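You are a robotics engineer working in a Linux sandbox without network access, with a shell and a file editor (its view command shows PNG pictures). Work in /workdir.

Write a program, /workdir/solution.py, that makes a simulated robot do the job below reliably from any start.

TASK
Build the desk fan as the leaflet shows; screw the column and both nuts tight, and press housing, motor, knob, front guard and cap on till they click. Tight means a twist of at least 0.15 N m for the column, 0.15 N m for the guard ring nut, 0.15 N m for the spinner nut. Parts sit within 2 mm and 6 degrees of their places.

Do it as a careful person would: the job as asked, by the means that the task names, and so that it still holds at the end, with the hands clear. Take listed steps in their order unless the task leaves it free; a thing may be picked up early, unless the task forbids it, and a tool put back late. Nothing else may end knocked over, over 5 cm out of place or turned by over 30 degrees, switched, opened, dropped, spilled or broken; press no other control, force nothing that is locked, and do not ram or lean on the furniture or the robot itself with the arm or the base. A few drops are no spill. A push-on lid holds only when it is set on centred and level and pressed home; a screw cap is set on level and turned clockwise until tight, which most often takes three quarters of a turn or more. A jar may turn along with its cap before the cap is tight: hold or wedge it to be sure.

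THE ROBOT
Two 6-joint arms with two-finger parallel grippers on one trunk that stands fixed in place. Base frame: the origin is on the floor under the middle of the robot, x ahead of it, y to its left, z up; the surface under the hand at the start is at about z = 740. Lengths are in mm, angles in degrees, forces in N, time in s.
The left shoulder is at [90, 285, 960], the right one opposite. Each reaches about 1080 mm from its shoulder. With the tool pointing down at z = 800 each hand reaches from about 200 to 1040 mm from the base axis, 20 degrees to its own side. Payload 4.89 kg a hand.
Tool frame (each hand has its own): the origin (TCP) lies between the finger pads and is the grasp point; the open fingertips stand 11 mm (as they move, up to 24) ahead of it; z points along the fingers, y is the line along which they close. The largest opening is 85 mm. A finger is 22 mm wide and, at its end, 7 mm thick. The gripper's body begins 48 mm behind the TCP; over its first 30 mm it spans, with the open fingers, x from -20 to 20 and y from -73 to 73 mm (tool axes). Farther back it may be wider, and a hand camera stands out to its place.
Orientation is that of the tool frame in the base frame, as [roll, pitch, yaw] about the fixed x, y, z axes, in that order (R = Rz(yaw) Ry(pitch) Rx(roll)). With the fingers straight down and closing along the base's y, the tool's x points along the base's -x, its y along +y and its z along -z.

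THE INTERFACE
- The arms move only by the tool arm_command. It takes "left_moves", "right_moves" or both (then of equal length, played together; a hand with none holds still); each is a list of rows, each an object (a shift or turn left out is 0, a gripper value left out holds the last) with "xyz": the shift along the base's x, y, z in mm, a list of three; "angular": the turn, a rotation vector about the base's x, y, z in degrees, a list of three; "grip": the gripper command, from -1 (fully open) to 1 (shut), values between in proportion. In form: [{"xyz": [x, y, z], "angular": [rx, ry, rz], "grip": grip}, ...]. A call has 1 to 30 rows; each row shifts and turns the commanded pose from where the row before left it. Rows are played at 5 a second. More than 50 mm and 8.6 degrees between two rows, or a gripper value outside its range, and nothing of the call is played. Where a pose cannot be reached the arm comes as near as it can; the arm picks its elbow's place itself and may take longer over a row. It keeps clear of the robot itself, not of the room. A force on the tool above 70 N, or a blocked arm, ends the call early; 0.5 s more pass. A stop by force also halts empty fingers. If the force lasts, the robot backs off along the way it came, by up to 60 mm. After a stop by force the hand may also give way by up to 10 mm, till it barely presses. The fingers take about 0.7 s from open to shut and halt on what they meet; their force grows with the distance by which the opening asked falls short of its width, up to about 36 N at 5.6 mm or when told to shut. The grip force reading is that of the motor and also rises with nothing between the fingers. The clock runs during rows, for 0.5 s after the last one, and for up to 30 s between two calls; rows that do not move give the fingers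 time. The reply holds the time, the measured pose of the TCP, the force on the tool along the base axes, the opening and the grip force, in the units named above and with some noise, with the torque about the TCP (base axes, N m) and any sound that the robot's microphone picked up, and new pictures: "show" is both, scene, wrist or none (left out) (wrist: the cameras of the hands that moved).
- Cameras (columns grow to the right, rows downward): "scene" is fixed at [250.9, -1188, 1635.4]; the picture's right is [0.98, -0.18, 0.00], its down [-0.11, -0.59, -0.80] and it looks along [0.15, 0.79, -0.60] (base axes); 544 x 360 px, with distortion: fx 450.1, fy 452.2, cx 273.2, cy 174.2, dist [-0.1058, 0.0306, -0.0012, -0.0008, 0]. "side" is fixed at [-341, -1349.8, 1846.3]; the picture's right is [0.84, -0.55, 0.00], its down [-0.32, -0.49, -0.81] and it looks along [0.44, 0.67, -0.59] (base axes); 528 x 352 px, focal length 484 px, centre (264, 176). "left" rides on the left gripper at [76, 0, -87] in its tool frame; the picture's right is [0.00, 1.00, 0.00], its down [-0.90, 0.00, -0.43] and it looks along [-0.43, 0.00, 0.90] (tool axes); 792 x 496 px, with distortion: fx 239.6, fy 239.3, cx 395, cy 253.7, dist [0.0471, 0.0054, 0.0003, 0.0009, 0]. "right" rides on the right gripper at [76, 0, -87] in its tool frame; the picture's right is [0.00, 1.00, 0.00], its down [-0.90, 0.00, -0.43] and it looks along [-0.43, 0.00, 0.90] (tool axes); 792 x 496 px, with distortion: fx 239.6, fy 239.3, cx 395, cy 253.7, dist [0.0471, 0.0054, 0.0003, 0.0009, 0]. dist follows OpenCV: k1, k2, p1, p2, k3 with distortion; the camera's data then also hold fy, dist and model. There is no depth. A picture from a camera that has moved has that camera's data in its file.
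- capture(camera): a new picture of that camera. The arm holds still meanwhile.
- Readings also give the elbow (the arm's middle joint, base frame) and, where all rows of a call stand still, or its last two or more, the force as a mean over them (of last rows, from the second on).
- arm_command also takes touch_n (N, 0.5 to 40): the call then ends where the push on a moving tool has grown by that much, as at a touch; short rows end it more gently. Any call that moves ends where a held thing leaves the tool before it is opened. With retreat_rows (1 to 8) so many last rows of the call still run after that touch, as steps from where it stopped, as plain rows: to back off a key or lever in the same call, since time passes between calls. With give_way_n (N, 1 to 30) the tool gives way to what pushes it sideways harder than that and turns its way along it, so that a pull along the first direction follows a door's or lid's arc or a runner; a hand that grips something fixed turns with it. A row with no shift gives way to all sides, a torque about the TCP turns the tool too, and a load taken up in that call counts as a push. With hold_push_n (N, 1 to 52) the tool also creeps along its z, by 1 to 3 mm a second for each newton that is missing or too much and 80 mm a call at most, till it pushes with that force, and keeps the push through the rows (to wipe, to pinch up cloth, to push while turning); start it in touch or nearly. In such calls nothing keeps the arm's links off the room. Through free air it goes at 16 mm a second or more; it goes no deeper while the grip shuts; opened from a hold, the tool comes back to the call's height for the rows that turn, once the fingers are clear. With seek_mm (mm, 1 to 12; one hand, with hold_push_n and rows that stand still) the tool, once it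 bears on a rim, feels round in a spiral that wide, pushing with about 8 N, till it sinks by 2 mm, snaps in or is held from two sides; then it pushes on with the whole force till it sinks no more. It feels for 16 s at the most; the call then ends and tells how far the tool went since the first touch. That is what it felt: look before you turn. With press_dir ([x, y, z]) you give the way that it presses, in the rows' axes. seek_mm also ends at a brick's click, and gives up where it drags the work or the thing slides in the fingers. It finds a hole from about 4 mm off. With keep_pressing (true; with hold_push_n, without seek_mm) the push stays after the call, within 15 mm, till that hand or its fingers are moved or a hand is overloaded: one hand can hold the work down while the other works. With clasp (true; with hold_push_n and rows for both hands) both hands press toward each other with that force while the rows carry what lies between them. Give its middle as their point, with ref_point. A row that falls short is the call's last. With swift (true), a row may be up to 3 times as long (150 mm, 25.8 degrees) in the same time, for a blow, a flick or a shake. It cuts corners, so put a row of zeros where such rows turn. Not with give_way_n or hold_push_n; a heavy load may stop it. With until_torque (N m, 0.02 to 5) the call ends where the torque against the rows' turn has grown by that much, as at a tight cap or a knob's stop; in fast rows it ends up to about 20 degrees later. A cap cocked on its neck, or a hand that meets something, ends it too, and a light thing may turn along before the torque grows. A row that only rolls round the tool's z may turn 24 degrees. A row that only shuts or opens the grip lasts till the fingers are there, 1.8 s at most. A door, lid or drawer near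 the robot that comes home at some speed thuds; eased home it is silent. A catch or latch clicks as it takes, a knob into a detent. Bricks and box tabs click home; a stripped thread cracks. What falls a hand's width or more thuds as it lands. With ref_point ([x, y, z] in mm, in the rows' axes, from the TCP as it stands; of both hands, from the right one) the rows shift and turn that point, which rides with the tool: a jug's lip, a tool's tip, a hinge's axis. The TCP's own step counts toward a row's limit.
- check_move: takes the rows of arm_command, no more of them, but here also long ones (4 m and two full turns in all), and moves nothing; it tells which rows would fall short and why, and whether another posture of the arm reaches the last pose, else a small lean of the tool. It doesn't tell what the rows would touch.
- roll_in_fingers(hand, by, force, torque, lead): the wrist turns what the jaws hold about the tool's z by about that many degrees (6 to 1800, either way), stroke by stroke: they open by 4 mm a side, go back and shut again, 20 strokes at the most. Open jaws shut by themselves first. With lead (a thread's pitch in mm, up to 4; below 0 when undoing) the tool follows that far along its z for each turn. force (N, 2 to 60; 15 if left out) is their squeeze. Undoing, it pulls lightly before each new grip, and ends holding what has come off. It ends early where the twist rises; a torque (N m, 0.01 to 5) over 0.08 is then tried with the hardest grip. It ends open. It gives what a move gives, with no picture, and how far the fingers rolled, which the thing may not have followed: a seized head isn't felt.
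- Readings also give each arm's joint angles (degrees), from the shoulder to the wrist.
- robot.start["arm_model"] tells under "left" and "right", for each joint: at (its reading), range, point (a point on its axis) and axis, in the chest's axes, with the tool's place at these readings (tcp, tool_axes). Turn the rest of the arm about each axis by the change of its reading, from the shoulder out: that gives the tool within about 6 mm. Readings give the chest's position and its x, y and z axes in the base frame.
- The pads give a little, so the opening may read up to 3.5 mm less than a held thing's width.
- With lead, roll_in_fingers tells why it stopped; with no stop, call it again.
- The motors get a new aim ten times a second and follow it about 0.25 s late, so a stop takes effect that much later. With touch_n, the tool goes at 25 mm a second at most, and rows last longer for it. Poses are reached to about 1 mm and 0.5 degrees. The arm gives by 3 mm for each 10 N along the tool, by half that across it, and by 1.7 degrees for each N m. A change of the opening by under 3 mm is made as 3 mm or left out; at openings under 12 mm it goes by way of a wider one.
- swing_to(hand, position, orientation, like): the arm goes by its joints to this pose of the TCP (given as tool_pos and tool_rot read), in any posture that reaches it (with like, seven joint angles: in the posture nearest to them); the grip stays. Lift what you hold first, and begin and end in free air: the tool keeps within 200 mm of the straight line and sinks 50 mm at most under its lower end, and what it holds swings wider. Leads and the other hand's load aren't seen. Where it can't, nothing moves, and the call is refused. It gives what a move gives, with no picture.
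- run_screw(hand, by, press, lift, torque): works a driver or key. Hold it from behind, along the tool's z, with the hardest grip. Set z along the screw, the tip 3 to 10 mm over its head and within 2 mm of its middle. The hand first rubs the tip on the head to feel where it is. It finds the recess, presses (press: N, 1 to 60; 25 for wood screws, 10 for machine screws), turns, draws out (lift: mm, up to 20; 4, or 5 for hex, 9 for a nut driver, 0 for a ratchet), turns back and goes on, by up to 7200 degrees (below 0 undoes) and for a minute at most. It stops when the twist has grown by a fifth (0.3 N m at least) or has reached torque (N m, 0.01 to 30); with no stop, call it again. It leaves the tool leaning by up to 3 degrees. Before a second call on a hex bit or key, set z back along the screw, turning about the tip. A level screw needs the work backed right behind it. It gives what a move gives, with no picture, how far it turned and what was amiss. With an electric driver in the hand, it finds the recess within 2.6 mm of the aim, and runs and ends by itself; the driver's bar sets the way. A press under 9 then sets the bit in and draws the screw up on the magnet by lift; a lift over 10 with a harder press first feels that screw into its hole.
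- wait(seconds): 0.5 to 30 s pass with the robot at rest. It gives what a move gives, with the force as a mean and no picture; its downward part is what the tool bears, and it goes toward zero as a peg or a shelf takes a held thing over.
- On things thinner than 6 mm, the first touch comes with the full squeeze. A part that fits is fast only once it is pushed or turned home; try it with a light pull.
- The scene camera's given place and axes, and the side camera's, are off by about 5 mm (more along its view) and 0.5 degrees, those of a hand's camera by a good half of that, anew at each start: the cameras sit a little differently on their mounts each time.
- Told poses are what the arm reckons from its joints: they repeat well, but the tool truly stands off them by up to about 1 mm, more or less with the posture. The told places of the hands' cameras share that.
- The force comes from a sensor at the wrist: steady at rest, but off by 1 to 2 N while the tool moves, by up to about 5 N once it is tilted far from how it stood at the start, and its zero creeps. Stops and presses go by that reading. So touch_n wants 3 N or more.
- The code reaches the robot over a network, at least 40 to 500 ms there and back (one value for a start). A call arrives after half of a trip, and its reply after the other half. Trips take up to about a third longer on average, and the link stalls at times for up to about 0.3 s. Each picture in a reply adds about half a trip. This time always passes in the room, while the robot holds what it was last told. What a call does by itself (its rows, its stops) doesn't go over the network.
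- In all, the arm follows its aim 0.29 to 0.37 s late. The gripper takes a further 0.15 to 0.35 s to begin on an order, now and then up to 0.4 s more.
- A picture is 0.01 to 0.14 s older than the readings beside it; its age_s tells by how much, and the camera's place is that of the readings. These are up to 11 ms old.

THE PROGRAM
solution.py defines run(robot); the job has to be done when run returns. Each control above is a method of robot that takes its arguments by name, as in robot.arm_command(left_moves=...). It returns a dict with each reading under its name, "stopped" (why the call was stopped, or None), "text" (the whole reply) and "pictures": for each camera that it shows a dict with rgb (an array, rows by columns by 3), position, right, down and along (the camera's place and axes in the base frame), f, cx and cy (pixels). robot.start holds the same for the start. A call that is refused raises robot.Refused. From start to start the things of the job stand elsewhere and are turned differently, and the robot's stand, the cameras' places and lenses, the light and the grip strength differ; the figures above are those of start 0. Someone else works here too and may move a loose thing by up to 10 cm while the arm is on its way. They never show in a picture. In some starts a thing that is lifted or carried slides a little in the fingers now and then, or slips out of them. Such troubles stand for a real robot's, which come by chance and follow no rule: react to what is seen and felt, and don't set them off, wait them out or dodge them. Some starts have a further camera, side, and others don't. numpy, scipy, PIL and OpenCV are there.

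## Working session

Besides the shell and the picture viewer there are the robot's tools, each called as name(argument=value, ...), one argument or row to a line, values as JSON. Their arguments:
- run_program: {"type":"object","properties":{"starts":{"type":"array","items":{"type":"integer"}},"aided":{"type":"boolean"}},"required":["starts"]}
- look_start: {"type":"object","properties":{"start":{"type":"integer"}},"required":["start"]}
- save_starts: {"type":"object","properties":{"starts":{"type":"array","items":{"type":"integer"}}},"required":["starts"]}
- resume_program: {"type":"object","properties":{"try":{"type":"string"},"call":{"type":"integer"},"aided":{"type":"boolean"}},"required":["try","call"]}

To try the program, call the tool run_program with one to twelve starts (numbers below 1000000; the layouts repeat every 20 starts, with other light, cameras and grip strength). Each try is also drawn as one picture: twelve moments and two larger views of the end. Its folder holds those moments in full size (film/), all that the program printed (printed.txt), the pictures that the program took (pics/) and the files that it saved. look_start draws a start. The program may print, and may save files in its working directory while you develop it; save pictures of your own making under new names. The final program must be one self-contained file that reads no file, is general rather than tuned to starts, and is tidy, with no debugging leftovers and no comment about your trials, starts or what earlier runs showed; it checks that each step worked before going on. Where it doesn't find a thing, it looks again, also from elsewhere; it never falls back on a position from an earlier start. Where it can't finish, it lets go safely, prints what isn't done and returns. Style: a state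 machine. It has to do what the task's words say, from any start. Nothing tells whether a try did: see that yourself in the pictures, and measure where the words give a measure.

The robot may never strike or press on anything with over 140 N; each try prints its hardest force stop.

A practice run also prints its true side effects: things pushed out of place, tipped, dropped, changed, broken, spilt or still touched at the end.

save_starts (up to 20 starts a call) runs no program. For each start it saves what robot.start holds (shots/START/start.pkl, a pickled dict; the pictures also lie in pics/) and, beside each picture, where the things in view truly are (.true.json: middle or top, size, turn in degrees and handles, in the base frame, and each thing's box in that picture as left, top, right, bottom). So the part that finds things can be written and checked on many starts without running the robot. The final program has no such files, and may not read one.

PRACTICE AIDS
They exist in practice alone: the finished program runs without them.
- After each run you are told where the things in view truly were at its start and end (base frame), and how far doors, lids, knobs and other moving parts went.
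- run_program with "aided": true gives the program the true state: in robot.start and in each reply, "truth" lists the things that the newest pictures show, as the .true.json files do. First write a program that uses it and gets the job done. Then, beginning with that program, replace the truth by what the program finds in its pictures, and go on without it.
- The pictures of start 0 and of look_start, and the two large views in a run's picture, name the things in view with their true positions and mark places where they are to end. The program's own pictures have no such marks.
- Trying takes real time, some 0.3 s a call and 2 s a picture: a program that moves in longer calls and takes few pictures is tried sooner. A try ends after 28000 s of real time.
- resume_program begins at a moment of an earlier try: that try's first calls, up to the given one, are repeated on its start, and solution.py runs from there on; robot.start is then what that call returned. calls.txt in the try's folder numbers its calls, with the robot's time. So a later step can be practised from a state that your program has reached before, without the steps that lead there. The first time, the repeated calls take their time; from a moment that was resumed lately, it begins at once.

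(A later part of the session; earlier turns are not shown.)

View /tmp/m.png

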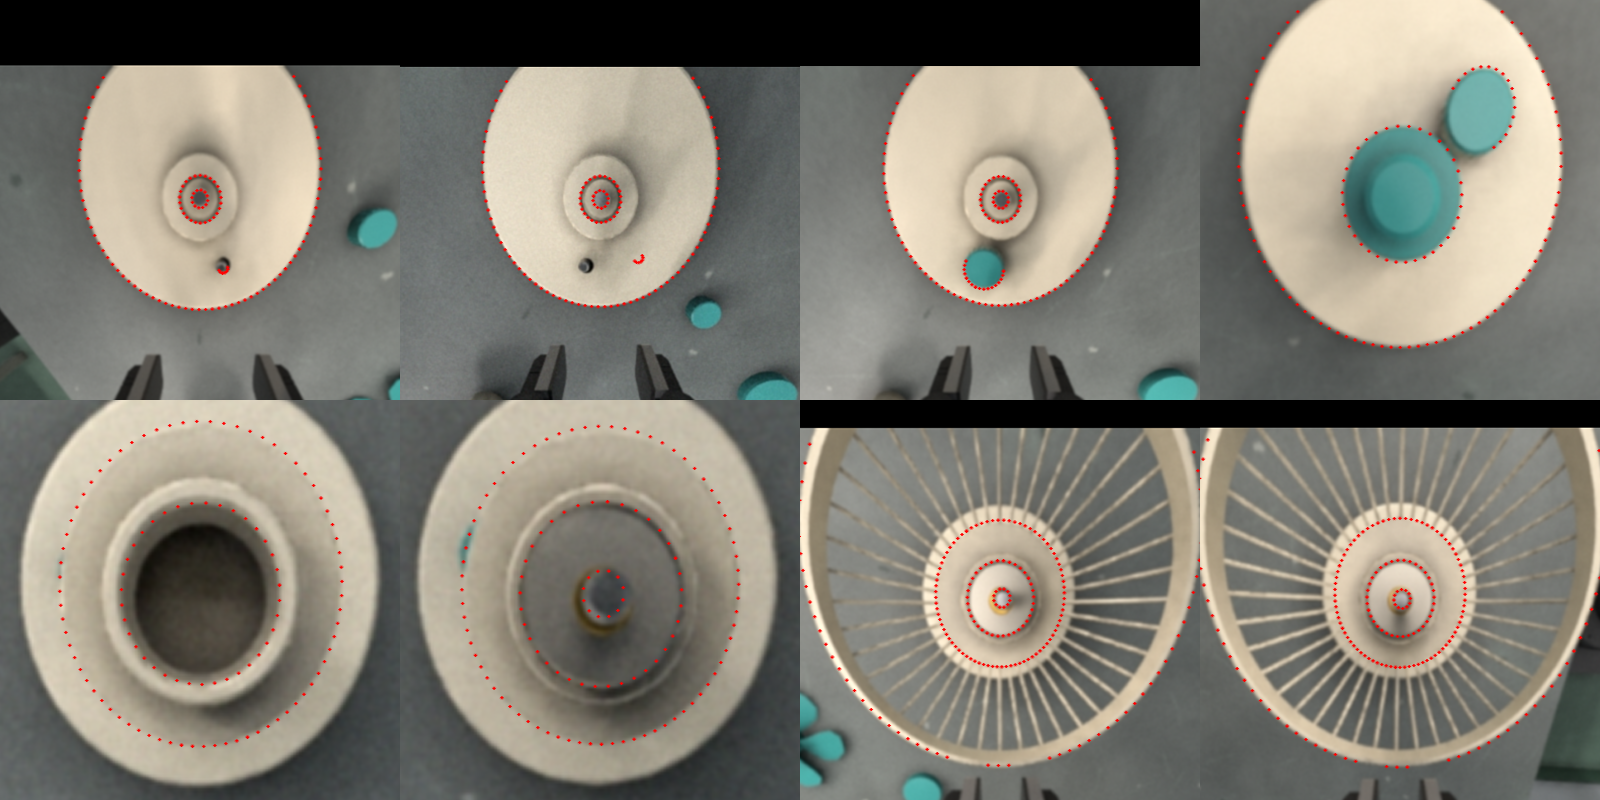

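```bash
cd /workdir; ls; ls src dev; wc -l src/*; cat dev/build.sh; cat src/a_geometry.py src/b_parts.py
```

```text
__pycache__
dev
pics
runs
shots
solution.py
src
start0
dev:
build.sh
c.py
cam.py
e1.py
e10.py
e11.py
e12.py
e13.py
e14.py
e15.py
e16.py
e2.py
e3.py
e4.py
e5.py
e6.py
e7.py
e8.py
e9.py
fv.py
ih.py
lay.py
lib0.py
lib1.py
lib2.py
m2.py
meas.py
mos.py
off.py
p.py
pl.py
s1.py
sheet.py
t.py
z_debug.py

src:
a_geometry.py
b_parts.py
c_vision.py
d_arm.py
e_plan.py
f_job.py
   80 src/a_geometry.py
  293 src/b_parts.py
  397 src/c_vision.py
  153 src/d_arm.py
  230 src/e_plan.py
  331 src/f_job.py
 1484 total
#!/bin/bash
# build.sh [final | state.pkl]
cd /workdir; cat src/[a-y]_*.py > solution.py
if [ "$1" != final ]; then
  python3 - "$1" <<'P' >> solution.py
import re,sys
s=open('/workdir/src/f_job.py').read(); s=s[s.index('# -- states'):]
print('_STATES=',re.findall(r'def (\w+)\(self\):',s)); print('_RESUME=',repr(sys.argv[1] and '/workdir/'+sys.argv[1]))
P
  cat dev/z_debug.py >> solution.py
fi
python3 -m py_compile solution.py
"""Builds the desk fan of the leaflet with two arms and their hand cameras.

Lengths are in mm, angles in degrees, forces in N; places are in the base frame.
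A part's own frame has its origin in the middle of its foot and z up, as it sits in the fan.
"""
from dataclasses import dataclass, field
from itertools import islice, product

import cv2
import numpy as np
from scipy.spatial.transform import Rotation

TABLE = 740.0
UP = np.array([0.0, 0.0, 1.0])
FINGERS_DOWN = np.diag([-1.0, 1.0, -1.0])
CAMERA_IN_TOOL = np.array([76.0, 0.0, -87.0])
FULL_GAP = 85.0
SIDES = ("left", "right")


# ---------------------------------------------------------------- geometry

def turn(vector):
    """Rotation matrix of a rotation vector in degrees."""
    return cv2.Rodrigues(np.radians(np.asarray(vector, float)))[0]


def turn_z(angle):
    return turn([0.0, 0.0, angle])


def rotation_vector(matrix):
    return Rotation.from_matrix(matrix).as_rotvec(degrees=True)


def wrap(angle, period=360.0):
    return (angle + period / 2) % period - period / 2


def length(vector):
    return float(np.linalg.norm(vector))


def tip_ahead(gap):
    """How far the fingertips stand ahead of the TCP at this opening."""
    return float(np.interp(gap, [0, 9, 16, 28, 45, 56, 70, 85],
                           [24.1, 24.6, 24.8, 24.1, 22.3, 19.9, 16.6, 11.1]))


@dataclass(frozen=True)
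class Pose:
    at: np.ndarray
    axes: np.ndarray

    def __matmul__(self, other):
        return Pose(self.place(other.at), self.axes @ other.axes)

    def place(self, points):
        return np.asarray(points, float) @ self.axes.T + self.at

    def local(self, points):
        return (np.asarray(points, float) - self.at) @ self.axes

    def inverse(self):
        return Pose(-self.at @ self.axes, self.axes.T)

    def shifted(self, shift):
        return Pose(self.at + shift, self.axes)

    def raised(self, height):
        return self.shifted(height * UP)

    def spun(self, angle):
        return Pose(self.at, turn_z(angle) @ self.axes)


def upright(x, y, z, yaw=0.0):
    return Pose(np.array([x, y, z], float), turn_z(yaw))


# ---------------------------------------------------------------- the parts

# An outline's points lie on a plain edge, on the ridge of a thin wall, or on the top or the foot
# of an outer wall. A top is used where its wall faces away from the camera, a foot where it faces it.
EDGE, RIDGE, TOP, FOOT = range(4)


@dataclass(frozen=True)
class Outline:
    """Points with tangents (anticlockwise from above) along the lines that a part shows."""
    points: np.ndarray
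    tangents: np.ndarray
    roles: np.ndarray

    def __add__(self, other):
        return Outline(np.vstack([self.points, other.points]),
                       np.vstack([self.tangents, other.tangents]),
                       np.concatenate([self.roles, other.roles]))

    def placed(self, pose):
        return Outline(pose.place(self.points), self.tangents @ pose.axes.T, self.roles)

    def only(self, chosen):
        return Outline(self.points[chosen], self.tangents[chosen], self.roles[chosen])


def circle(radius, z, role=EDGE, y=0.0):
    angles = np.linspace(0, 2 * np.pi, int(np.clip(2.6 * radius, 12, 90)), endpoint=False)
    cos, sin = np.cos(angles), np.sin(angles)
    return Outline(np.c_[radius * cos, y + radius * sin, np.full_like(cos, z)],
                   np.c_[-sin, cos, 0 * cos], np.full(len(cos), role))


def line(start, end, role=EDGE):
    start, end = np.array(start, float), np.array(end, float)
    span = length(end - start)
    steps = np.linspace(2, span - 2, int(np.clip(span / 2.2, 3, 16)))
    tangent = (end - start) / span
    return Outline(start + steps[:, None] * tangent, np.tile(tangent, (len(steps), 1)),
                   np.full(len(steps), role))


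def rectangle(size_x, size_y, z, role=EDGE):
    corners = [(i * size_x / 2, j * size_y / 2, z) for i, j in ((1, 1), (-1, 1), (-1, -1), (1, -1))]
    return joined(line(corners[k - 1], corners[k], role) for k in range(4))


def drum(radius, low, high):
    return circle(radius, high, TOP) + circle(radius, low, FOOT)


def box(size_x, size_y, high):
    return rectangle(size_x, size_y, high, TOP) + rectangle(size_x, size_y, 0, FOOT)


def joined(outlines):
    first, *rest = outlines
    return sum(rest, first)


@dataclass(frozen=True)
class Block:
    """An upright box (half sizes a, b) or cylinder (radius) between two heights."""
    low: float
    high: float
    radius: float = 0.0
    a: float = 0.0
    b: float = 0.0
    x: float = 0.0
    y: float = 0.0

    def distance(self, points):
        x, y = np.abs(points[..., 0] - self.x) - self.a, np.abs(points[..., 1] - self.y) - self.b
        across = np.hypot(np.maximum(x, 0), np.maximum(y, 0)) + np.minimum(np.maximum(x, y), 0) - self.radius
        along = np.maximum(points[..., 2] - self.high, self.low - points[..., 2])
        return np.hypot(np.maximum(across, 0), np.maximum(along, 0)) + np.minimum(np.maximum(across, along), 0)

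    def rims(self):
        """Points round the bottom and the top."""
        if self.radius:
            angles = np.linspace(0, 2 * np.pi, 24 if self.radius > 40 else 12, endpoint=False)
            ring = self.radius * np.c_[np.cos(angles), np.sin(angles)]
        else:
            ring = np.array(list(product((-self.a, 0, self.a), (-self.b, 0, self.b))))
        return np.vstack([np.c_[ring + (self.x, self.y), np.full(len(ring), z)] for z in (self.low, self.high)])

    def placed(self, pose):
        """The block at an upright pose that is turned by a multiple of 90 degrees."""
        a, b, _ = np.abs(pose.axes @ (self.a, self.b, 0))
        return Block(self.low + pose.at[2], self.high + pose.at[2], self.radius, a, b, *pose.at[:2])


@dataclass(frozen=True)
class Grip:
    """Fingers from above that close along the part's y, their tips centred on a point of it."""
    width: float
    tips: tuple
    spins: tuple = (0,)     # the turns about the part's z at which it serves
    floor: float = 0.0      # the height of what lies under the fingertips


ALL_ROUND = tuple(range(0, 360, 15))


@dataclass(frozen=True)
class Stance:
    """One way in which a part rests on the table, and how it looks then (in its own frame)."""
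    name: str
    rest: Pose
    outline: Outline
    filled: np.ndarray      # points that show the part's colour
    empty: np.ndarray       # points that do not
    period: float           # the turn after which it looks the same; 0 if it is round


@dataclass(eq=False)
class Kind:
    name: str
    colour: str
    blocks: list
    outline: Outline
    filled: Outline
    empty: Outline
    grips: list = ()        # the first is the one for fitting it
    period: float = 0.0
    rolls: bool = False     # whether it can rest on its side
    stances: list = field(init=False)

    def __post_init__(self):
        self.hull = np.vstack([block.rims() for block in self.blocks])
        self.height = max(block.high for block in self.blocks)
        self.reach = np.linalg.norm(self.hull[:, :2], axis=1).max()
        self.stances = [Stance("upright", upright(0, 0, 0), self.outline, self.filled.points,
                               self.empty.points, self.period)]
        if self.rolls:
            self.stances.append(self.lying_round())

    def lying_round(self):
        """On its side, with its own -x up."""
        body = self.blocks[0]
        sides = [line((0, s * b.radius, b.low), (0, s * b.radius, b.high))
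                 for b in self.blocks for s in (-1, 1) if b.high - b.low > 6]
        ends = [circle(body.radius, z) for z in (body.low, body.high)]
        ends = [end.only(end.points[:, 0] < -0.4 * body.radius) for end in ends]
        filled = [(-0.8 * body.radius, y * body.radius, z) for y in (-0.5, 0, 0.5)
                  for z in np.linspace(3, body.high - 3, 6)]
        filled += [(-0.8 * b.radius, 0, z) for b in self.blocks[1:] if b.radius > 5
                   for z in np.linspace(b.low + 4, b.high - 2, 6)]
        empty = [(0, s * (b.radius + 5), z) for b in self.blocks for s in (-1, 1)
                 for z in np.linspace(b.low + 3, b.high - 1, 4)]
        empty += [(0, y, z) for y in (-5, 0, 5) for z in (-7, self.height + 6)]
        rest = Pose(np.array([-body.high / 2, 0, body.radius]), turn([0, 90, 0]))
        return Stance("lying", rest, joined(sides + ends), np.array(filled), np.array(empty), 360)


WEIGHT = Kind("ballast weight", "grey", [Block(0, 22, a=8, b=28)],
              box(16, 56, 22), rectangle(8, 48, 22), rectangle(30, 70, 22),
              [Grip(56, (-3, 0, 13)), Grip(16, (0, 0, 8), (90,))], 180)
SWITCH = Kind("speed switch", "black", [Block(0, 22, a=10, b=10), Block(22, 39, 3)],
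              box(20, 20, 21), rectangle(15, 15, 22), rectangle(36, 36, 22),
              [Grip(20, (3, 0, 15))], 90)
BATTERY = Kind("battery pack", "blue", [Block(0, 22, a=10, b=17)],
               box(20, 34, 21), rectangle(14, 28, 22), rectangle(32, 46, 22),
               [Grip(34, (8, 0, 17)), Grip(20, (0, 0, 8), (90,)), Grip(34, (0, 0, 8))], 180)
COVER = Kind("base cover", "beige", [Block(0, 20, 62), Block(20, 30, 18.5)],
             circle(62, 19.5, TOP) + circle(10.25, 30) + circle(4, 20, y=-36),
             circle(52, 20) + circle(26, 20), circle(68, 20) + circle(6, 30),
             [Grip(37, (0, 0, 22), ALL_ROUND, 20)], 360)
KNOB = Kind("speed knob", "teal", [Block(0, 15, 11)], drum(11, 0, 14.5), circle(7, 15), circle(16, 15),
            [Grip(22, (0, 0, 6), ALL_ROUND)], rolls=True)
COLUMN = Kind("column", "teal", [Block(0, 55, 14), Block(55, 66, 8)],
              drum(14, 0, 55), circle(11, 55) + circle(5, 66), circle(20, 55),
              [Grip(28, (0, 0, 36), ALL_ROUND)], rolls=True)
HOUSING = Kind("motor housing", "beige",
               [Block(0, 35, 15.5), Block(35, 43, 20), Block(43, 46, 28), Block(46, 60, 18)],
               drum(28, 43, 46) + circle(14.3, 60), circle(24, 46), circle(34, 46),
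               [Grip(36, (0, 0, 48), ALL_ROUND, 46)])
MOTOR = Kind("motor", "brown", [Block(0, 36, 14), Block(36, 76, 2.5)],
             drum(14, 0, 36), circle(10, 36), circle(20, 36), [Grip(28, (0, 0, 29), ALL_ROUND)], rolls=True)
REAR_GUARD = Kind("rear guard", "beige", [Block(0, 26, 45), Block(12, 40, 74)],
                  circle(74, 34, TOP) + circle(31, 3) + circle(18.6, 3),
                  circle(70.5, 40) + circle(25, 3), circle(81, 34) + circle(11, 3),
                  [Grip(7, (0, 70.5, 31), ALL_ROUND, 26)])
RING_NUT = Kind("guard ring nut", "teal", [Block(0, 13, 24.5)], drum(24.2, 0, 13) + circle(18.2, 13),
                circle(21.3, 13), circle(30, 13) + circle(9, 13) + circle(11, 13),
                [Grip(49, (0, 0, 3), ALL_ROUND)])
PROPELLER = Kind("propeller", "teal", [Block(0, 14, 58), Block(14, 24, 16)],
                 circle(15.5, 24, TOP) + circle(3, 24), circle(10, 24) + circle(38, 7), circle(66, 7),
                 [Grip(32, (0, 0, 17), ALL_ROUND, 14)])
SPINNER = Kind("spinner nut", "beige", [Block(0, 18, 13)], drum(13, 0, 14), circle(8, 18), circle(18, 18),
               [Grip(26, (0, 0, 6), ALL_ROUND)], rolls=True)
FRONT_GUARD = Kind("front guard", "beige", [Block(0, 42, 75), Block(42, 54, 19)],
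                   drum(74.75, 0, 11) + circle(19, 54, TOP), circle(72.5, 11) + circle(14, 54) + circle(8, 54),
                   circle(81, 11), [Grip(38, (0, 0, 47), ALL_ROUND, 42)])
CAP = Kind("hub cap", "teal", [Block(0, 13, 22)], drum(21.9, 0, 11.5), circle(17, 13) + circle(8, 13),
           circle(27, 13), [Grip(44, (0, 0, 6), ALL_ROUND)])
STRANGER = Kind("thing of another job", "yellow", [Block(0, 50, 32)], circle(25, 30), circle(15, 30), circle(35, 30))


@dataclass(frozen=True)
class Step:
    """One part's way into the fan. Heights are those of the part's foot above the table."""
    kind: Kind
    fixing: str             # "lay", "click" or "screw"
    entry: float            # above this it can touch nothing
    start: float            # where it rests before it is pressed or turned
    home: float
    radius: float = 0.0     # of a seat beside the fan's axis
    bearing: float = 0.0

    def seat(self, height):
        return upright(0, 0, height, self.bearing) @ upright(self.radius, 0, 0)


STEPS = [
    Step(WEIGHT, "lay", 13, 4, 4, 32, 0),
    Step(WEIGHT, "lay", 13, 4, 4, 32, 180),
    Step(SWITCH, "lay", 13, 4, 4, 36, -90),
    Step(BATTERY, "lay", 13, 4, 4, 33, 90),
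    Step(COVER, "lay", 44, 14, 14),
    Step(KNOB, "click", 43, 35.5, 34, 36, -90),
    Step(COLUMN, "screw", 58, 47.3, 44),
    Step(HOUSING, "click", 110, 100.5, 99),
    Step(MOTOR, "click", 159, 133, 132),
    Step(REAR_GUARD, "lay", 170, 144, 144),
    Step(RING_NUT, "screw", 170, 157, 147),
    Step(PROPELLER, "lay", 208, 172, 172),
    Step(SPINNER, "screw", 208, 202, 196),
    Step(FRONT_GUARD, "click", 186, 179.2, 178),
    Step(CAP, "click", 232, 224.3, 223.4),
]


def fan_after(count):
    """The fan as one part, when so many steps are done."""
    done = STEPS[:count]
    blocks = [Block(0, 20, 62), Block(20, 43, 10), Block(43, 58, 4)]
    blocks += [block.placed(step.seat(step.home)) for step in done for block in step.kind.blocks]
    rim = circle(62, 14, TOP) + circle(54.7, 19.5)
    post, stem, shaft = circle(3.5, 58, TOP), circle(2.5, 43, TOP, -36), circle(2.5, 208, TOP)
    lid, bore, knob = circle(62, 33.5, TOP), circle(10.25, 44), circle(11, 48.5, TOP, -36)
    flange, motor, guard = circle(28, 145, TOP), circle(14, 168, TOP), circle(74, 178, TOP)
    if count < 5:
        pockets = [rectangle(2 * s.kind.blocks[0].a + 4.2, 2 * s.kind.blocks[0].b + 4.2, 12.2, RIDGE).placed(s.seat(0))
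                   for s in STEPS[count:4]]
        outline = joined([rim, post] + pockets + [s.kind.outline.only(s.kind.outline.roles == TOP).placed(s.seat(s.home))
                                                  for s in done])
        filled, empty = circle(58, 19) + circle(14, 6), circle(68, 14)
    else:
        outline = [lid + bore + post + stem,
                   lid + bore + post + knob,
                   lid + circle(14, 99, TOP) + knob,
                   flange + circle(14.3, 159),
                   flange + motor + shaft,
                   guard + circle(31, 147) + motor + shaft,
                   guard + circle(24.2, 160, TOP) + motor + shaft,
                   guard + circle(15.5, 196, TOP) + shaft,
                   guard + circle(13, 210, TOP),
                   circle(74.75, 189, TOP) + circle(19, 232, TOP),
                   circle(74.75, 189, TOP) + circle(21.9, 235, TOP)][count - 5]
        filled, empty = (circle(54, 34), circle(68, 34)) if count < 10 else (circle(71.5, 184), circle(84, 184))
    return Kind("fan", "beige", blocks, outline, filled, empty, period=360 if count < 8 else 0)


@dataclass(eq=False)
class Thing:
    """A part at the place where it was last seen."""
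    kind: Kind
    stance: Stance
    pose: Pose
    score: float = 0.0

    @property
    def middle(self):
        """The point of the table under its middle."""
        return (self.pose @ self.stance.rest.inverse()).at

    def distance(self, points):
        local = self.pose.local(points)
        return np.min([block.distance(local) for block in self.kind.blocks], axis=0)

    def overlaps(self, other):
        """Whether the two would have to lie in one place."""
        if length(self.middle - other.middle) > 160:
            return False
        hulls = [cv2.convexHull(t.pose.place(t.kind.hull)[:, :2].astype(np.float32)) for t in (self, other)]
        return cv2.intersectConvexConvex(*hulls)[0] > 0.3 * min(map(cv2.contourArea, hulls))


def standing(kind, pose):
    return Thing(kind, kind.stances[0], pose)
```

```bash
cd /workdir; cat src/c_vision.py
```

```text
# ---------------------------------------------------------------- seeing

def ramp(values, zero, one):
    return np.clip((values - zero) / (one - zero), 0, 1)


class Eye:
    """A hand camera: the error of its mount, and the colour in which it shows the table."""

    def __init__(self):
        self.mount = np.zeros(6)
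        self.grey = np.full(3, 110.0)

    def learn_grey(self, views, points):
        """Takes the table's colour from points that lie mostly on bare table."""
        samples = []
        for view in views:
            pixels = view.project(points)
            samples.append(view.sample(pixels)[view.shows(pixels)])
        self.grey = np.median(np.vstack(samples), axis=0)


class View:
    """One picture of a hand camera."""

    def __init__(self, eye, picture, tool, gap, held=None):
        self.eye, self.tool, self.gap, self.held = eye, tool, gap, held
        self.image = cv2.GaussianBlur(picture["rgb"].astype(np.float32), (0, 0), 0.6)
        u, _, v = np.linalg.svd(np.array([picture[k] for k in ("right", "down", "along")], float))
        self.told = Pose(np.array(picture["position"], float), (u @ v).T)
        self.focus = np.array([picture["f"], picture.get("fy", picture["f"])])
        self.centre = np.array([picture["cx"], picture["cy"]])
        self.lens = picture.get("dist", [0.0] * 5)
        self.masks = {}

    def camera(self):
        return self.told @ Pose(self.eye.mount[:3], turn(self.eye.mount[3:]))

    def project(self, points):
        local = self.camera().local(points)
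        depth = np.maximum(local[..., 2], 1.0)
        x, y = np.clip(local[..., 0] / depth, -4, 4), np.clip(local[..., 1] / depth, -4, 4)
        k1, k2, p1, p2, k3 = self.lens
        square = x * x + y * y
        gain = 1 + square * (k1 + square * (k2 + square * k3))
        bent = np.stack([x * gain + 2 * p1 * x * y + p2 * (square + 2 * x * x),
                         y * gain + 2 * p2 * x * y + p1 * (square + 2 * y * y)], -1)
        return bent * self.focus + self.centre

    def free_mask(self, beside_load):
        """1 where the picture shows neither the fingers nor, if so asked, what they hold."""
        key = (beside_load, self.eye.mount.round(1).tobytes())
        if key not in self.masks:
            mask = np.zeros(self.image.shape[:2], np.uint8)
            mask[3:400, 3:-3] = 1
            tip, inner = tip_ahead(self.gap), self.gap / 2
            hulls = []
            for s in (-1, 1):
                hulls.append(list(product((-12.5, 12), (s * (inner - 1), s * (inner + 14)), (tip + 1.5, tip - 45))))
                hulls.append(list(product((-15, 15), (s * inner, s * (inner + 33)), (tip - 30,)))
                             + list(product((-21, 21), (s * min(inner, 12), s * 80), (-55,))))
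            if beside_load and self.held is not None:
                hulls.append(self.held)
            for hull in hulls:
                corners = np.clip(self.project(self.tool.place(hull)), -5000, 5000).astype(np.int32)
                cv2.fillConvexPoly(mask, cv2.convexHull(corners), 0)
            self.masks[key] = cv2.erode(mask, np.ones((5, 5), np.uint8))
        return self.masks[key]

    def sample(self, pixels, source=None, how=cv2.INTER_LINEAR):
        source = self.image if source is None else source
        grid = pixels.reshape(len(pixels), -1, 2).astype(np.float32)
        return cv2.remap(source, grid, None, how).reshape(pixels.shape[:-1] + source.shape[2:])

    def shows(self, pixels, beside_load=True):
        return self.sample(pixels, self.free_mask(beside_load), cv2.INTER_NEAREST) > 0

    def tones(self, pixels):
        """Logarithm of the colour, with the table's as zero."""
        return np.log((self.sample(pixels) + 8) / (self.eye.grey + 8).astype(np.float32))

    def snap(self, outline, reach, beside_load=True):
        """Where the outline's points truly show, across the outline and within reach pixels.

        Gives which points show, their pixels, their normals and their contrast.
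        """
        pixels = self.project(outline.points)
        along = self.project(outline.points + 0.5 * outline.tangents) - pixels
        along /= np.linalg.norm(along, axis=1, keepdims=True) + 1e-9
        normals = along[:, ::-1] * (1, -1)
        offsets = np.arange(-reach - 1.5, reach + 1.51, 0.25)
        track = pixels[:, None] + normals[:, None] * offsets[:, None]
        sight = self.camera().at - outline.points
        facing = (np.cross(outline.tangents, UP) * sight).sum(1) / np.linalg.norm(sight, axis=1)
        seen = (self.shows(track[:, [0, -1]], beside_load).all(1)
                & (outline.roles != np.where(facing > 0.02, TOP, FOOT)))
        profile = sum(self.sample(track + k * along[:, None], how=cv2.INTER_CUBIC) for k in (-1, 0, 1))
        profile /= 3 * self.eye.grey
        edge = np.linalg.norm(profile[:, 8:-4] - profile[:, 4:-8], axis=-1)
        light = profile.sum(-1)
        ridge = np.maximum(light[:, 6:-6] - (light[:, :-12] + light[:, 12:]) / 2, 0) / 2
        response = np.where(outline.roles[:, None] == RIDGE, ridge, edge)
        offsets = offsets[6:-6]
        peaks = np.zeros_like(response)
        inner = response[:, 1:-1]
        peaks[:, 1:-1] = inner * ((inner >= response[:, :-2]) & (inner > response[:, 2:]))
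        best = np.argmax(peaks * np.exp(-0.5 * (offsets / reach) ** 2), axis=1).clip(1, len(offsets) - 2)
        rows = np.arange(len(best))
        before, top, after = (response[rows, best + k] for k in (-1, 0, 1))
        offset = offsets[best] + 0.125 * np.clip((before - after) / (before - 2 * top + after - 1e-9), -1, 1)
        return seen, pixels + normals * offset[:, None], normals, peaks[rows, best]


def colour_of(tones, name):
    """How far each pixel has the named colour, from 0 to 1."""
    red, green, blue = np.moveaxis(tones, -1, 0)
    light, greenish, bluish = (red + green + blue) / 3, green - red, blue - green
    if name == "teal":
        return ramp(greenish, 0.12, 0.35) * ramp(bluish, -0.25, -0.15) * ramp(bluish, 0.3, 0.2)
    if name == "blue":
        return ramp(bluish, 0.2, 0.45)
    if name == "black":
        return ramp(light, -0.1, -0.55) * ramp(np.abs(greenish) + np.abs(bluish), 0.35, 0.2)
    if name == "yellow":
        return ramp(red - blue, 0.7, 0.9)
    warm = ramp(red - blue, 0.05, 0.17) * ramp(red - blue, 0.9, 0.7)
    if name == "beige":
        return np.maximum(warm, ramp(light, 0.35, 0.55) * ramp(np.abs(greenish), 0.25, 0.15))
    if name == "brown":
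        return ramp(red - blue, 0.02, 0.12) * ramp(red - blue, 0.9, 0.7)
    return ramp(np.abs(greenish) + np.abs(bluish), 0.25, 0.12)


def edges_of(tones):
    """Edge strength times the cosine and the sine of twice the edge's direction."""
    smooth = cv2.GaussianBlur(tones, (0, 0), 0.7)
    dx, dy = cv2.Sobel(smooth, -1, 1, 0, scale=1 / 8), cv2.Sobel(smooth, -1, 0, 1, scale=1 / 8)
    xx, yy, xy = (np.einsum("ijk,ijk->ij", a, b) for a, b in ((dx, dx), (dy, dy), (dx, dy)))
    strength = np.sqrt(xx + yy + 1e-8)
    crest = np.maximum(strength - cv2.GaussianBlur(strength, (0, 0), 1.8), 0)
    scale = crest / (crest + 0.015) / strength ** 2
    return (xx - yy) * scale, 2 * xy * scale


class Map:
    """Several views laid over each other on level planes, to search a stretch of the table."""

    SPARSE = 4              # only every so many cells are projected

    def __init__(self, views, low, high, cell):
        self.views, self.cell = views, cell
        counts = np.ceil(np.subtract(high, low) / cell / self.SPARSE).astype(int) * self.SPARSE
        self.grid = np.stack(np.meshgrid(*(low[k] + cell * np.arange(counts[k]) for k in (0, 1))), -1)
        self.layers = {}

    def warped(self, z):
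        """For each view its tones on the plane z, and how much each of its cells counts."""
        size = self.grid.shape[1::-1]
        sparse = cv2.resize(self.grid, None, fx=1 / self.SPARSE, fy=1 / self.SPARSE, interpolation=cv2.INTER_AREA)
        points = np.dstack([sparse, np.full(sparse.shape[:2], z)])
        for view in self.views:
            offset = view.camera().at - points
            steepness = offset[..., 2] ** 2 / (offset ** 2).sum(-1)
            pixels = cv2.resize(view.project(points).astype(np.float32), size)
            weight = view.shows(pixels) * cv2.resize(ramp(steepness, 0.3, 0.9).astype(np.float32) ** 2, size)
            if weight.any():
                x, y, wide, high = cv2.boundingRect((weight > 0).astype(np.uint8))
                window = np.s_[y:y + high, x:x + wide]
                yield window, view.tones(pixels[window]), weight[window]

    def layer(self, z, name):
        """The mean tones, a colour, or the edges (by twice their direction) on the plane z."""
        if (z, "tones") not in self.layers:
            total = np.full(self.grid.shape[:2], 1e-3, np.float32)
            sums = np.zeros(self.grid.shape[:2] + (5,), np.float32)
            for window, tones, weight in self.warped(z):
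                weight = cv2.erode(weight, np.ones((5, 5), np.uint8), borderValue=0)
                sums[window] += np.dstack([tones, *edges_of(tones)]) * weight[..., None]
                total[window] += weight
            mean = sums / total[..., None]
            self.layers.update({(z, "tones"): mean[..., :3], (z, "known"): total > 0.05,
                                (z, "cos"): mean[..., 3].copy(), (z, "sin"): mean[..., 4].copy(),
                                (z, "edge"): np.hypot(mean[..., 3], mean[..., 4])})
        if (z, name) not in self.layers:
            self.layers[z, name] = colour_of(self.layers[z, "tones"], name).astype(np.float32)
        return self.layers[z, name]

    def mean(self, name, points, cells, factors=None):
        """For each cell, the mean of a layer over the points when they are centred there."""
        factors = np.ones(len(points)) if factors is None else factors
        offsets = np.round(points[:, :2] / self.cell).astype(int) @ (1, self.grid.shape[1])
        levels = np.round(points[:, 2] / 4) * 4
        return sum(factors[levels == z].astype(np.float32)
                   @ self.layer(z, name).take(offsets[levels == z, None] + cells, mode="clip")
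                   for z in np.unique(levels)) / len(points)

    def colour_match(self, kind, stance, poses, cells):
        filled, empty = (np.vstack([pose.place(points)[k % len(poses)::len(poses)] for k, pose in enumerate(poses)])
                         for points in (stance.filled, stance.empty))
        match = self.mean(kind.colour, filled, cells)
        return match if kind.colour == "grey" else match - self.mean(kind.colour, empty, cells)

    def edge_match(self, outline, cells):
        """How well edges run along the outline on both of its sides."""
        twice = 2 * np.arctan2(outline.tangents[:, 1], outline.tangents[:, 0])
        side = np.cross(outline.tangents, UP)
        side = np.sign((side * (outline.points - outline.points.mean(0))).sum(1)) * (side @ (0.8, 0.6, 0)) > 0
        halves = [-(self.mean("cos", outline.points[half], cells, np.cos(twice[half]))
                    + self.mean("sin", outline.points[half], cells, np.sin(twice[half]))) for half in (side, ~side)]
        return np.sqrt(np.maximum(halves, 0).prod(0))

    def candidates(self, kind, stance, allowed, count=4):
        """The most likely places of a part in one stance, among the allowed cells."""
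        outline = stance.outline.only(stance.outline.roles != FOOT)
        span = np.linalg.norm(stance.rest.place(outline.points)[:, :2], axis=1).max()
        turns = max(1, int(stance.period / np.clip(np.degrees(1.6 * self.cell / span), 4, 10)))
        poses = [upright(0, 0, TABLE, yaw) @ stance.rest for yaw in np.arange(turns) * stance.period / turns]
        cells = np.flatnonzero(allowed)
        if turns > 1:
            spread = np.vstack([pose.place(outline.points)[k::turns] for k, pose in enumerate(poses)])
            rough = self.colour_match(kind, stance, poses, cells) * self.mean("edge", spread, cells)
            cells = cells[np.argsort(-rough)[:200000 // turns]]
        scores = np.array([np.maximum(self.colour_match(kind, stance, [pose], cells), 0)
                           * self.edge_match(outline.placed(pose), cells) for pose in poses])
        spots, best, found = self.grid.reshape(-1, 2)[cells], scores.max(0), []
        while len(found) < count and best.max(initial=0) > 0.03:
            k = np.argmax(best)
            found.append(Thing(kind, stance, poses[np.argmax(scores[:, k])].shifted([*spots[k], 0]), float(best[k])))
            best = best * (np.linalg.norm(spots - spots[k], axis=1) > max(0.6 * span, 14))
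        return found


@dataclass
class Room:
    """The table's front edge, the walls beside and behind it, and the leaflet's easel."""
    front: float
    left: float
    easel: Pose             # middle of its foot; x points under it, y along the foot
    easel_half: float
    strangers: list         # things that are not of this job

    DEPTH = 660.0
    WIDTH = 1230.0          # another job's things lie beyond

    @classmethod
    def seen_in(cls, views):
        chart = Map(views, (130, -700), (1150, 850), 2.5)
        tones, known = chart.layer(TABLE, "tones"), chart.layer(TABLE, "known")
        xs, ys = chart.grid[0, :, 0], chart.grid[:, 0, 1]

        def step(profile):
            return np.convolve(profile, [1, 1, 1, 1, 0, -1, -1, -1, -1], "same") / 4

        band = np.abs(ys) < 380
        greenness = np.median((2 * tones[..., 1] - tones[..., 0] - tones[..., 2])[band], axis=0)
        covered = cv2.erode(known[band].all(0).astype(np.uint8), np.ones(9, np.uint8)).ravel() > 0
        fall = -step(greenness) * covered * (xs < 650)
        front = xs[np.argmax(fall)] if fall.max() > 0.1 else xs[covered][0]

        band = (xs > front + 40) & (xs < front + 350)
        blueness = np.median((2 * tones[..., 2] - tones[..., 0])[:, band], axis=1)
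        covered = cv2.erode((known[:, band].mean(1) > 0.6).astype(np.uint8), np.ones(9, np.uint8)).ravel() > 0
        left = ys[np.argmax(step(blueness) * covered * (ys > 520))]

        light = cv2.GaussianBlur(tones.mean(-1), (0, 0), 0.7)
        rise = np.zeros_like(light)
        rise[:, 2:-2] = (light[:, 4:] - light[:, :-4]) * known[:, 4:] * known[:, :-4]
        feet = np.nonzero((xs > front + 330) & (xs < front + 520))[0]
        rows, best = np.arange(len(ys)), None
        for slant in np.arange(-12, 12.1, 0.5):
            lean = np.round(-np.tan(np.radians(slant)) * ys / chart.cell).astype(int)
            along = rise[rows[:, None], np.clip(feet + lean[:, None], 0, len(xs) - 1)]
            scores = np.percentile(along[(ys > -130) & (ys < 170)], 30, axis=0)
            if best is None or scores.max() > best[0]:
                best = scores.max(), slant, xs[feet[np.argmax(scores)]], along[:, np.argmax(scores)]
        score, slant, foot, along = best
        width = int(420 / chart.cell)
        middle = ys[np.argmax(np.convolve(np.minimum(along, score), np.ones(width), "same"))]
        easel = upright(foot - np.tan(np.radians(slant)) * middle, middle, TABLE, slant)

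        _, _, stats, middles = cv2.connectedComponentsWithStats((chart.layer(TABLE + 28, "yellow") > 0.5).astype(np.uint8))
        spots = chart.grid[0, 0] + chart.cell * middles[1:][stats[1:, cv2.CC_STAT_AREA] > 8]
        room = cls(front, left, easel, 220.0, [])
        room.strangers = [standing(STRANGER, upright(*spot, TABLE))
                          for spot in spots if room.holds(spot)]
        return room

    def easel_distance(self, points):
        x, y, z = np.moveaxis(self.easel.local(points), -1, 0)
        return np.max([0.5 * z - 0.866 * x, np.abs(y) - self.easel_half, z - 268], axis=0)

    def distance(self, points):
        """Distance from the walls and the easel."""
        walls = np.minimum(self.left - points[..., 1], self.front + self.DEPTH - points[..., 0])
        return np.minimum(walls, self.easel_distance(points))

    def holds(self, points, margin=0.0):
        """Whether points lie on the open table top."""
        flat = np.concatenate([points[..., :2], np.full(points.shape[:-1] + (1,), TABLE)], -1)
        return ((self.distance(flat) > margin) & (flat[..., 0] > self.front + margin)
                & (flat[..., 1] > self.left - self.WIDTH + margin))


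def find_parts(views, room, kinds, others=(), low=None, high=None):
    """The places of these parts that together fit the pictures best; None for a part not found."""
    low = (room.front - 90, room.left - room.WIDTH - 40) if low is None else low
    high = (room.front + room.DEPTH, room.left + 30) if high is None else high
    chart = Map(views, low, high, 2.0)
    allowed = room.holds(chart.grid, 5.0) & chart.layer(TABLE, "known")
    options = {}
    for kind in set(kinds):
        things = [thing for stance in kind.stances for thing in chart.candidates(kind, stance, allowed)]
        options[kind] = sorted((thing for thing in things if not any(map(thing.overlaps, [*others, *room.strangers]))),
                               key=lambda thing: -thing.score)

    def worth(thing):
        return np.log(thing.score if thing else 0.03)

    best = [-np.inf, None]

    def choose(chosen, total):
        rest = kinds[len(chosen):]
        if total + sum(worth(next(iter(options[kind]), None)) for kind in rest) <= best[0]:
            return
        if not rest:
            best[:] = total, chosen
            return
        for thing in [*options[rest[0]], None]:
            if thing is None or not any(thing.overlaps(other) for other in chosen if other):
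                choose(chosen + [thing], total + worth(thing))

    choose([], 0.0)
    return best[1]


@dataclass
class Fit:
    pose: Pose
    support: float          # the share of the outline in sight that lies on an edge
    in_sight: float         # the share of the outline that is in sight


def fit_outline(views, outline, pose, reaches=(5, 3, 1.5), beside_load=True, eye=None, starts=None):
    """Shifts and turns a pose on the level till the outline lies on the pictures' edges.

    With eye, the mount of that camera is corrected too; starts then tells where each view shows the outline.
    """
    doubt = np.array([20, 20, 5] + ([3, 3, 7, 0.35, 0.35, 0.35] if eye else []))
    change = np.r_[np.zeros(3), eye.mount if eye else []]

    def moved(values):
        if eye:
            eye.mount = values[3:]
        return pose.shifted([values[0], values[1], 0]).spun(values[2])

    def misfit(values):
        now = moved(values)
        return np.concatenate([((view.project(now.place(points)) - pixels) * normals).sum(1)
                               for view, points, pixels, normals, _ in marks])

    for reach in reaches:
        marks = []
        for view, start in zip(views, starts or [moved(change)] * len(views)):
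            seen, *found = view.snap(outline.placed(start), reach, beside_load)
            marks.append([view, outline.points[seen]] + [values[seen] for values in found])
        starts = None
        contrast = np.concatenate([mark[4] for mark in marks])
        for _ in range(5):
            errors = misfit(change)
            slopes = np.array([(misfit(change + step) - errors) / 0.01 for step in 0.01 * np.eye(len(change))])
            weights = ramp(contrast, 0.02, 0.15) / (1 + (errors / (0.35 * reach)) ** 2)
            change = change - np.linalg.solve((slopes * weights) @ slopes.T + np.diag(doubt ** -2.0),
                                              (slopes * weights) @ errors + change / doubt ** 2)
    on_edge = (np.abs(misfit(change)) < 1.0) & (contrast > 0.05)
    return Fit(moved(change), on_edge.sum() / max(len(on_edge), 10),
               len(on_edge) / len(views) / (outline.roles != FOOT).sum())


def colour_share(view, thing):
    """How much of the thing's colour the picture shows where the thing should have it."""
    pixels = view.project(thing.pose.place(thing.stance.filled))
    seen = view.shows(pixels)
    return colour_of(view.tones(pixels), thing.kind.colour)[seen].sum() / max(seen.sum(), 1)


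def locate(view, thing, within=14.0):
    """The thing as a close picture shows it near the place where it is expected, or None."""
    margin = max(thing.kind.reach, thing.kind.height if thing.stance.name == "lying" else 0) + within + 16
    chart = Map([view], thing.middle[:2] - margin, thing.middle[:2] + margin, 1.5)
    near = np.linalg.norm(chart.grid - thing.middle[:2], axis=-1) < within
    guesses = [thing] + chart.candidates(thing.kind, thing.stance, near, 1)
    fits = [fit_outline([view], thing.stance.outline, guess.pose) for guess in guesses]
    best = max(fits, key=lambda fit: fit.support + 0.05 * (fit is fits[0]))
    found = Thing(thing.kind, thing.stance, best.pose, best.support)
    return found if best.support > 0.45 and best.in_sight > 0.2 and colour_share(view, found) > 0.3 else None
```

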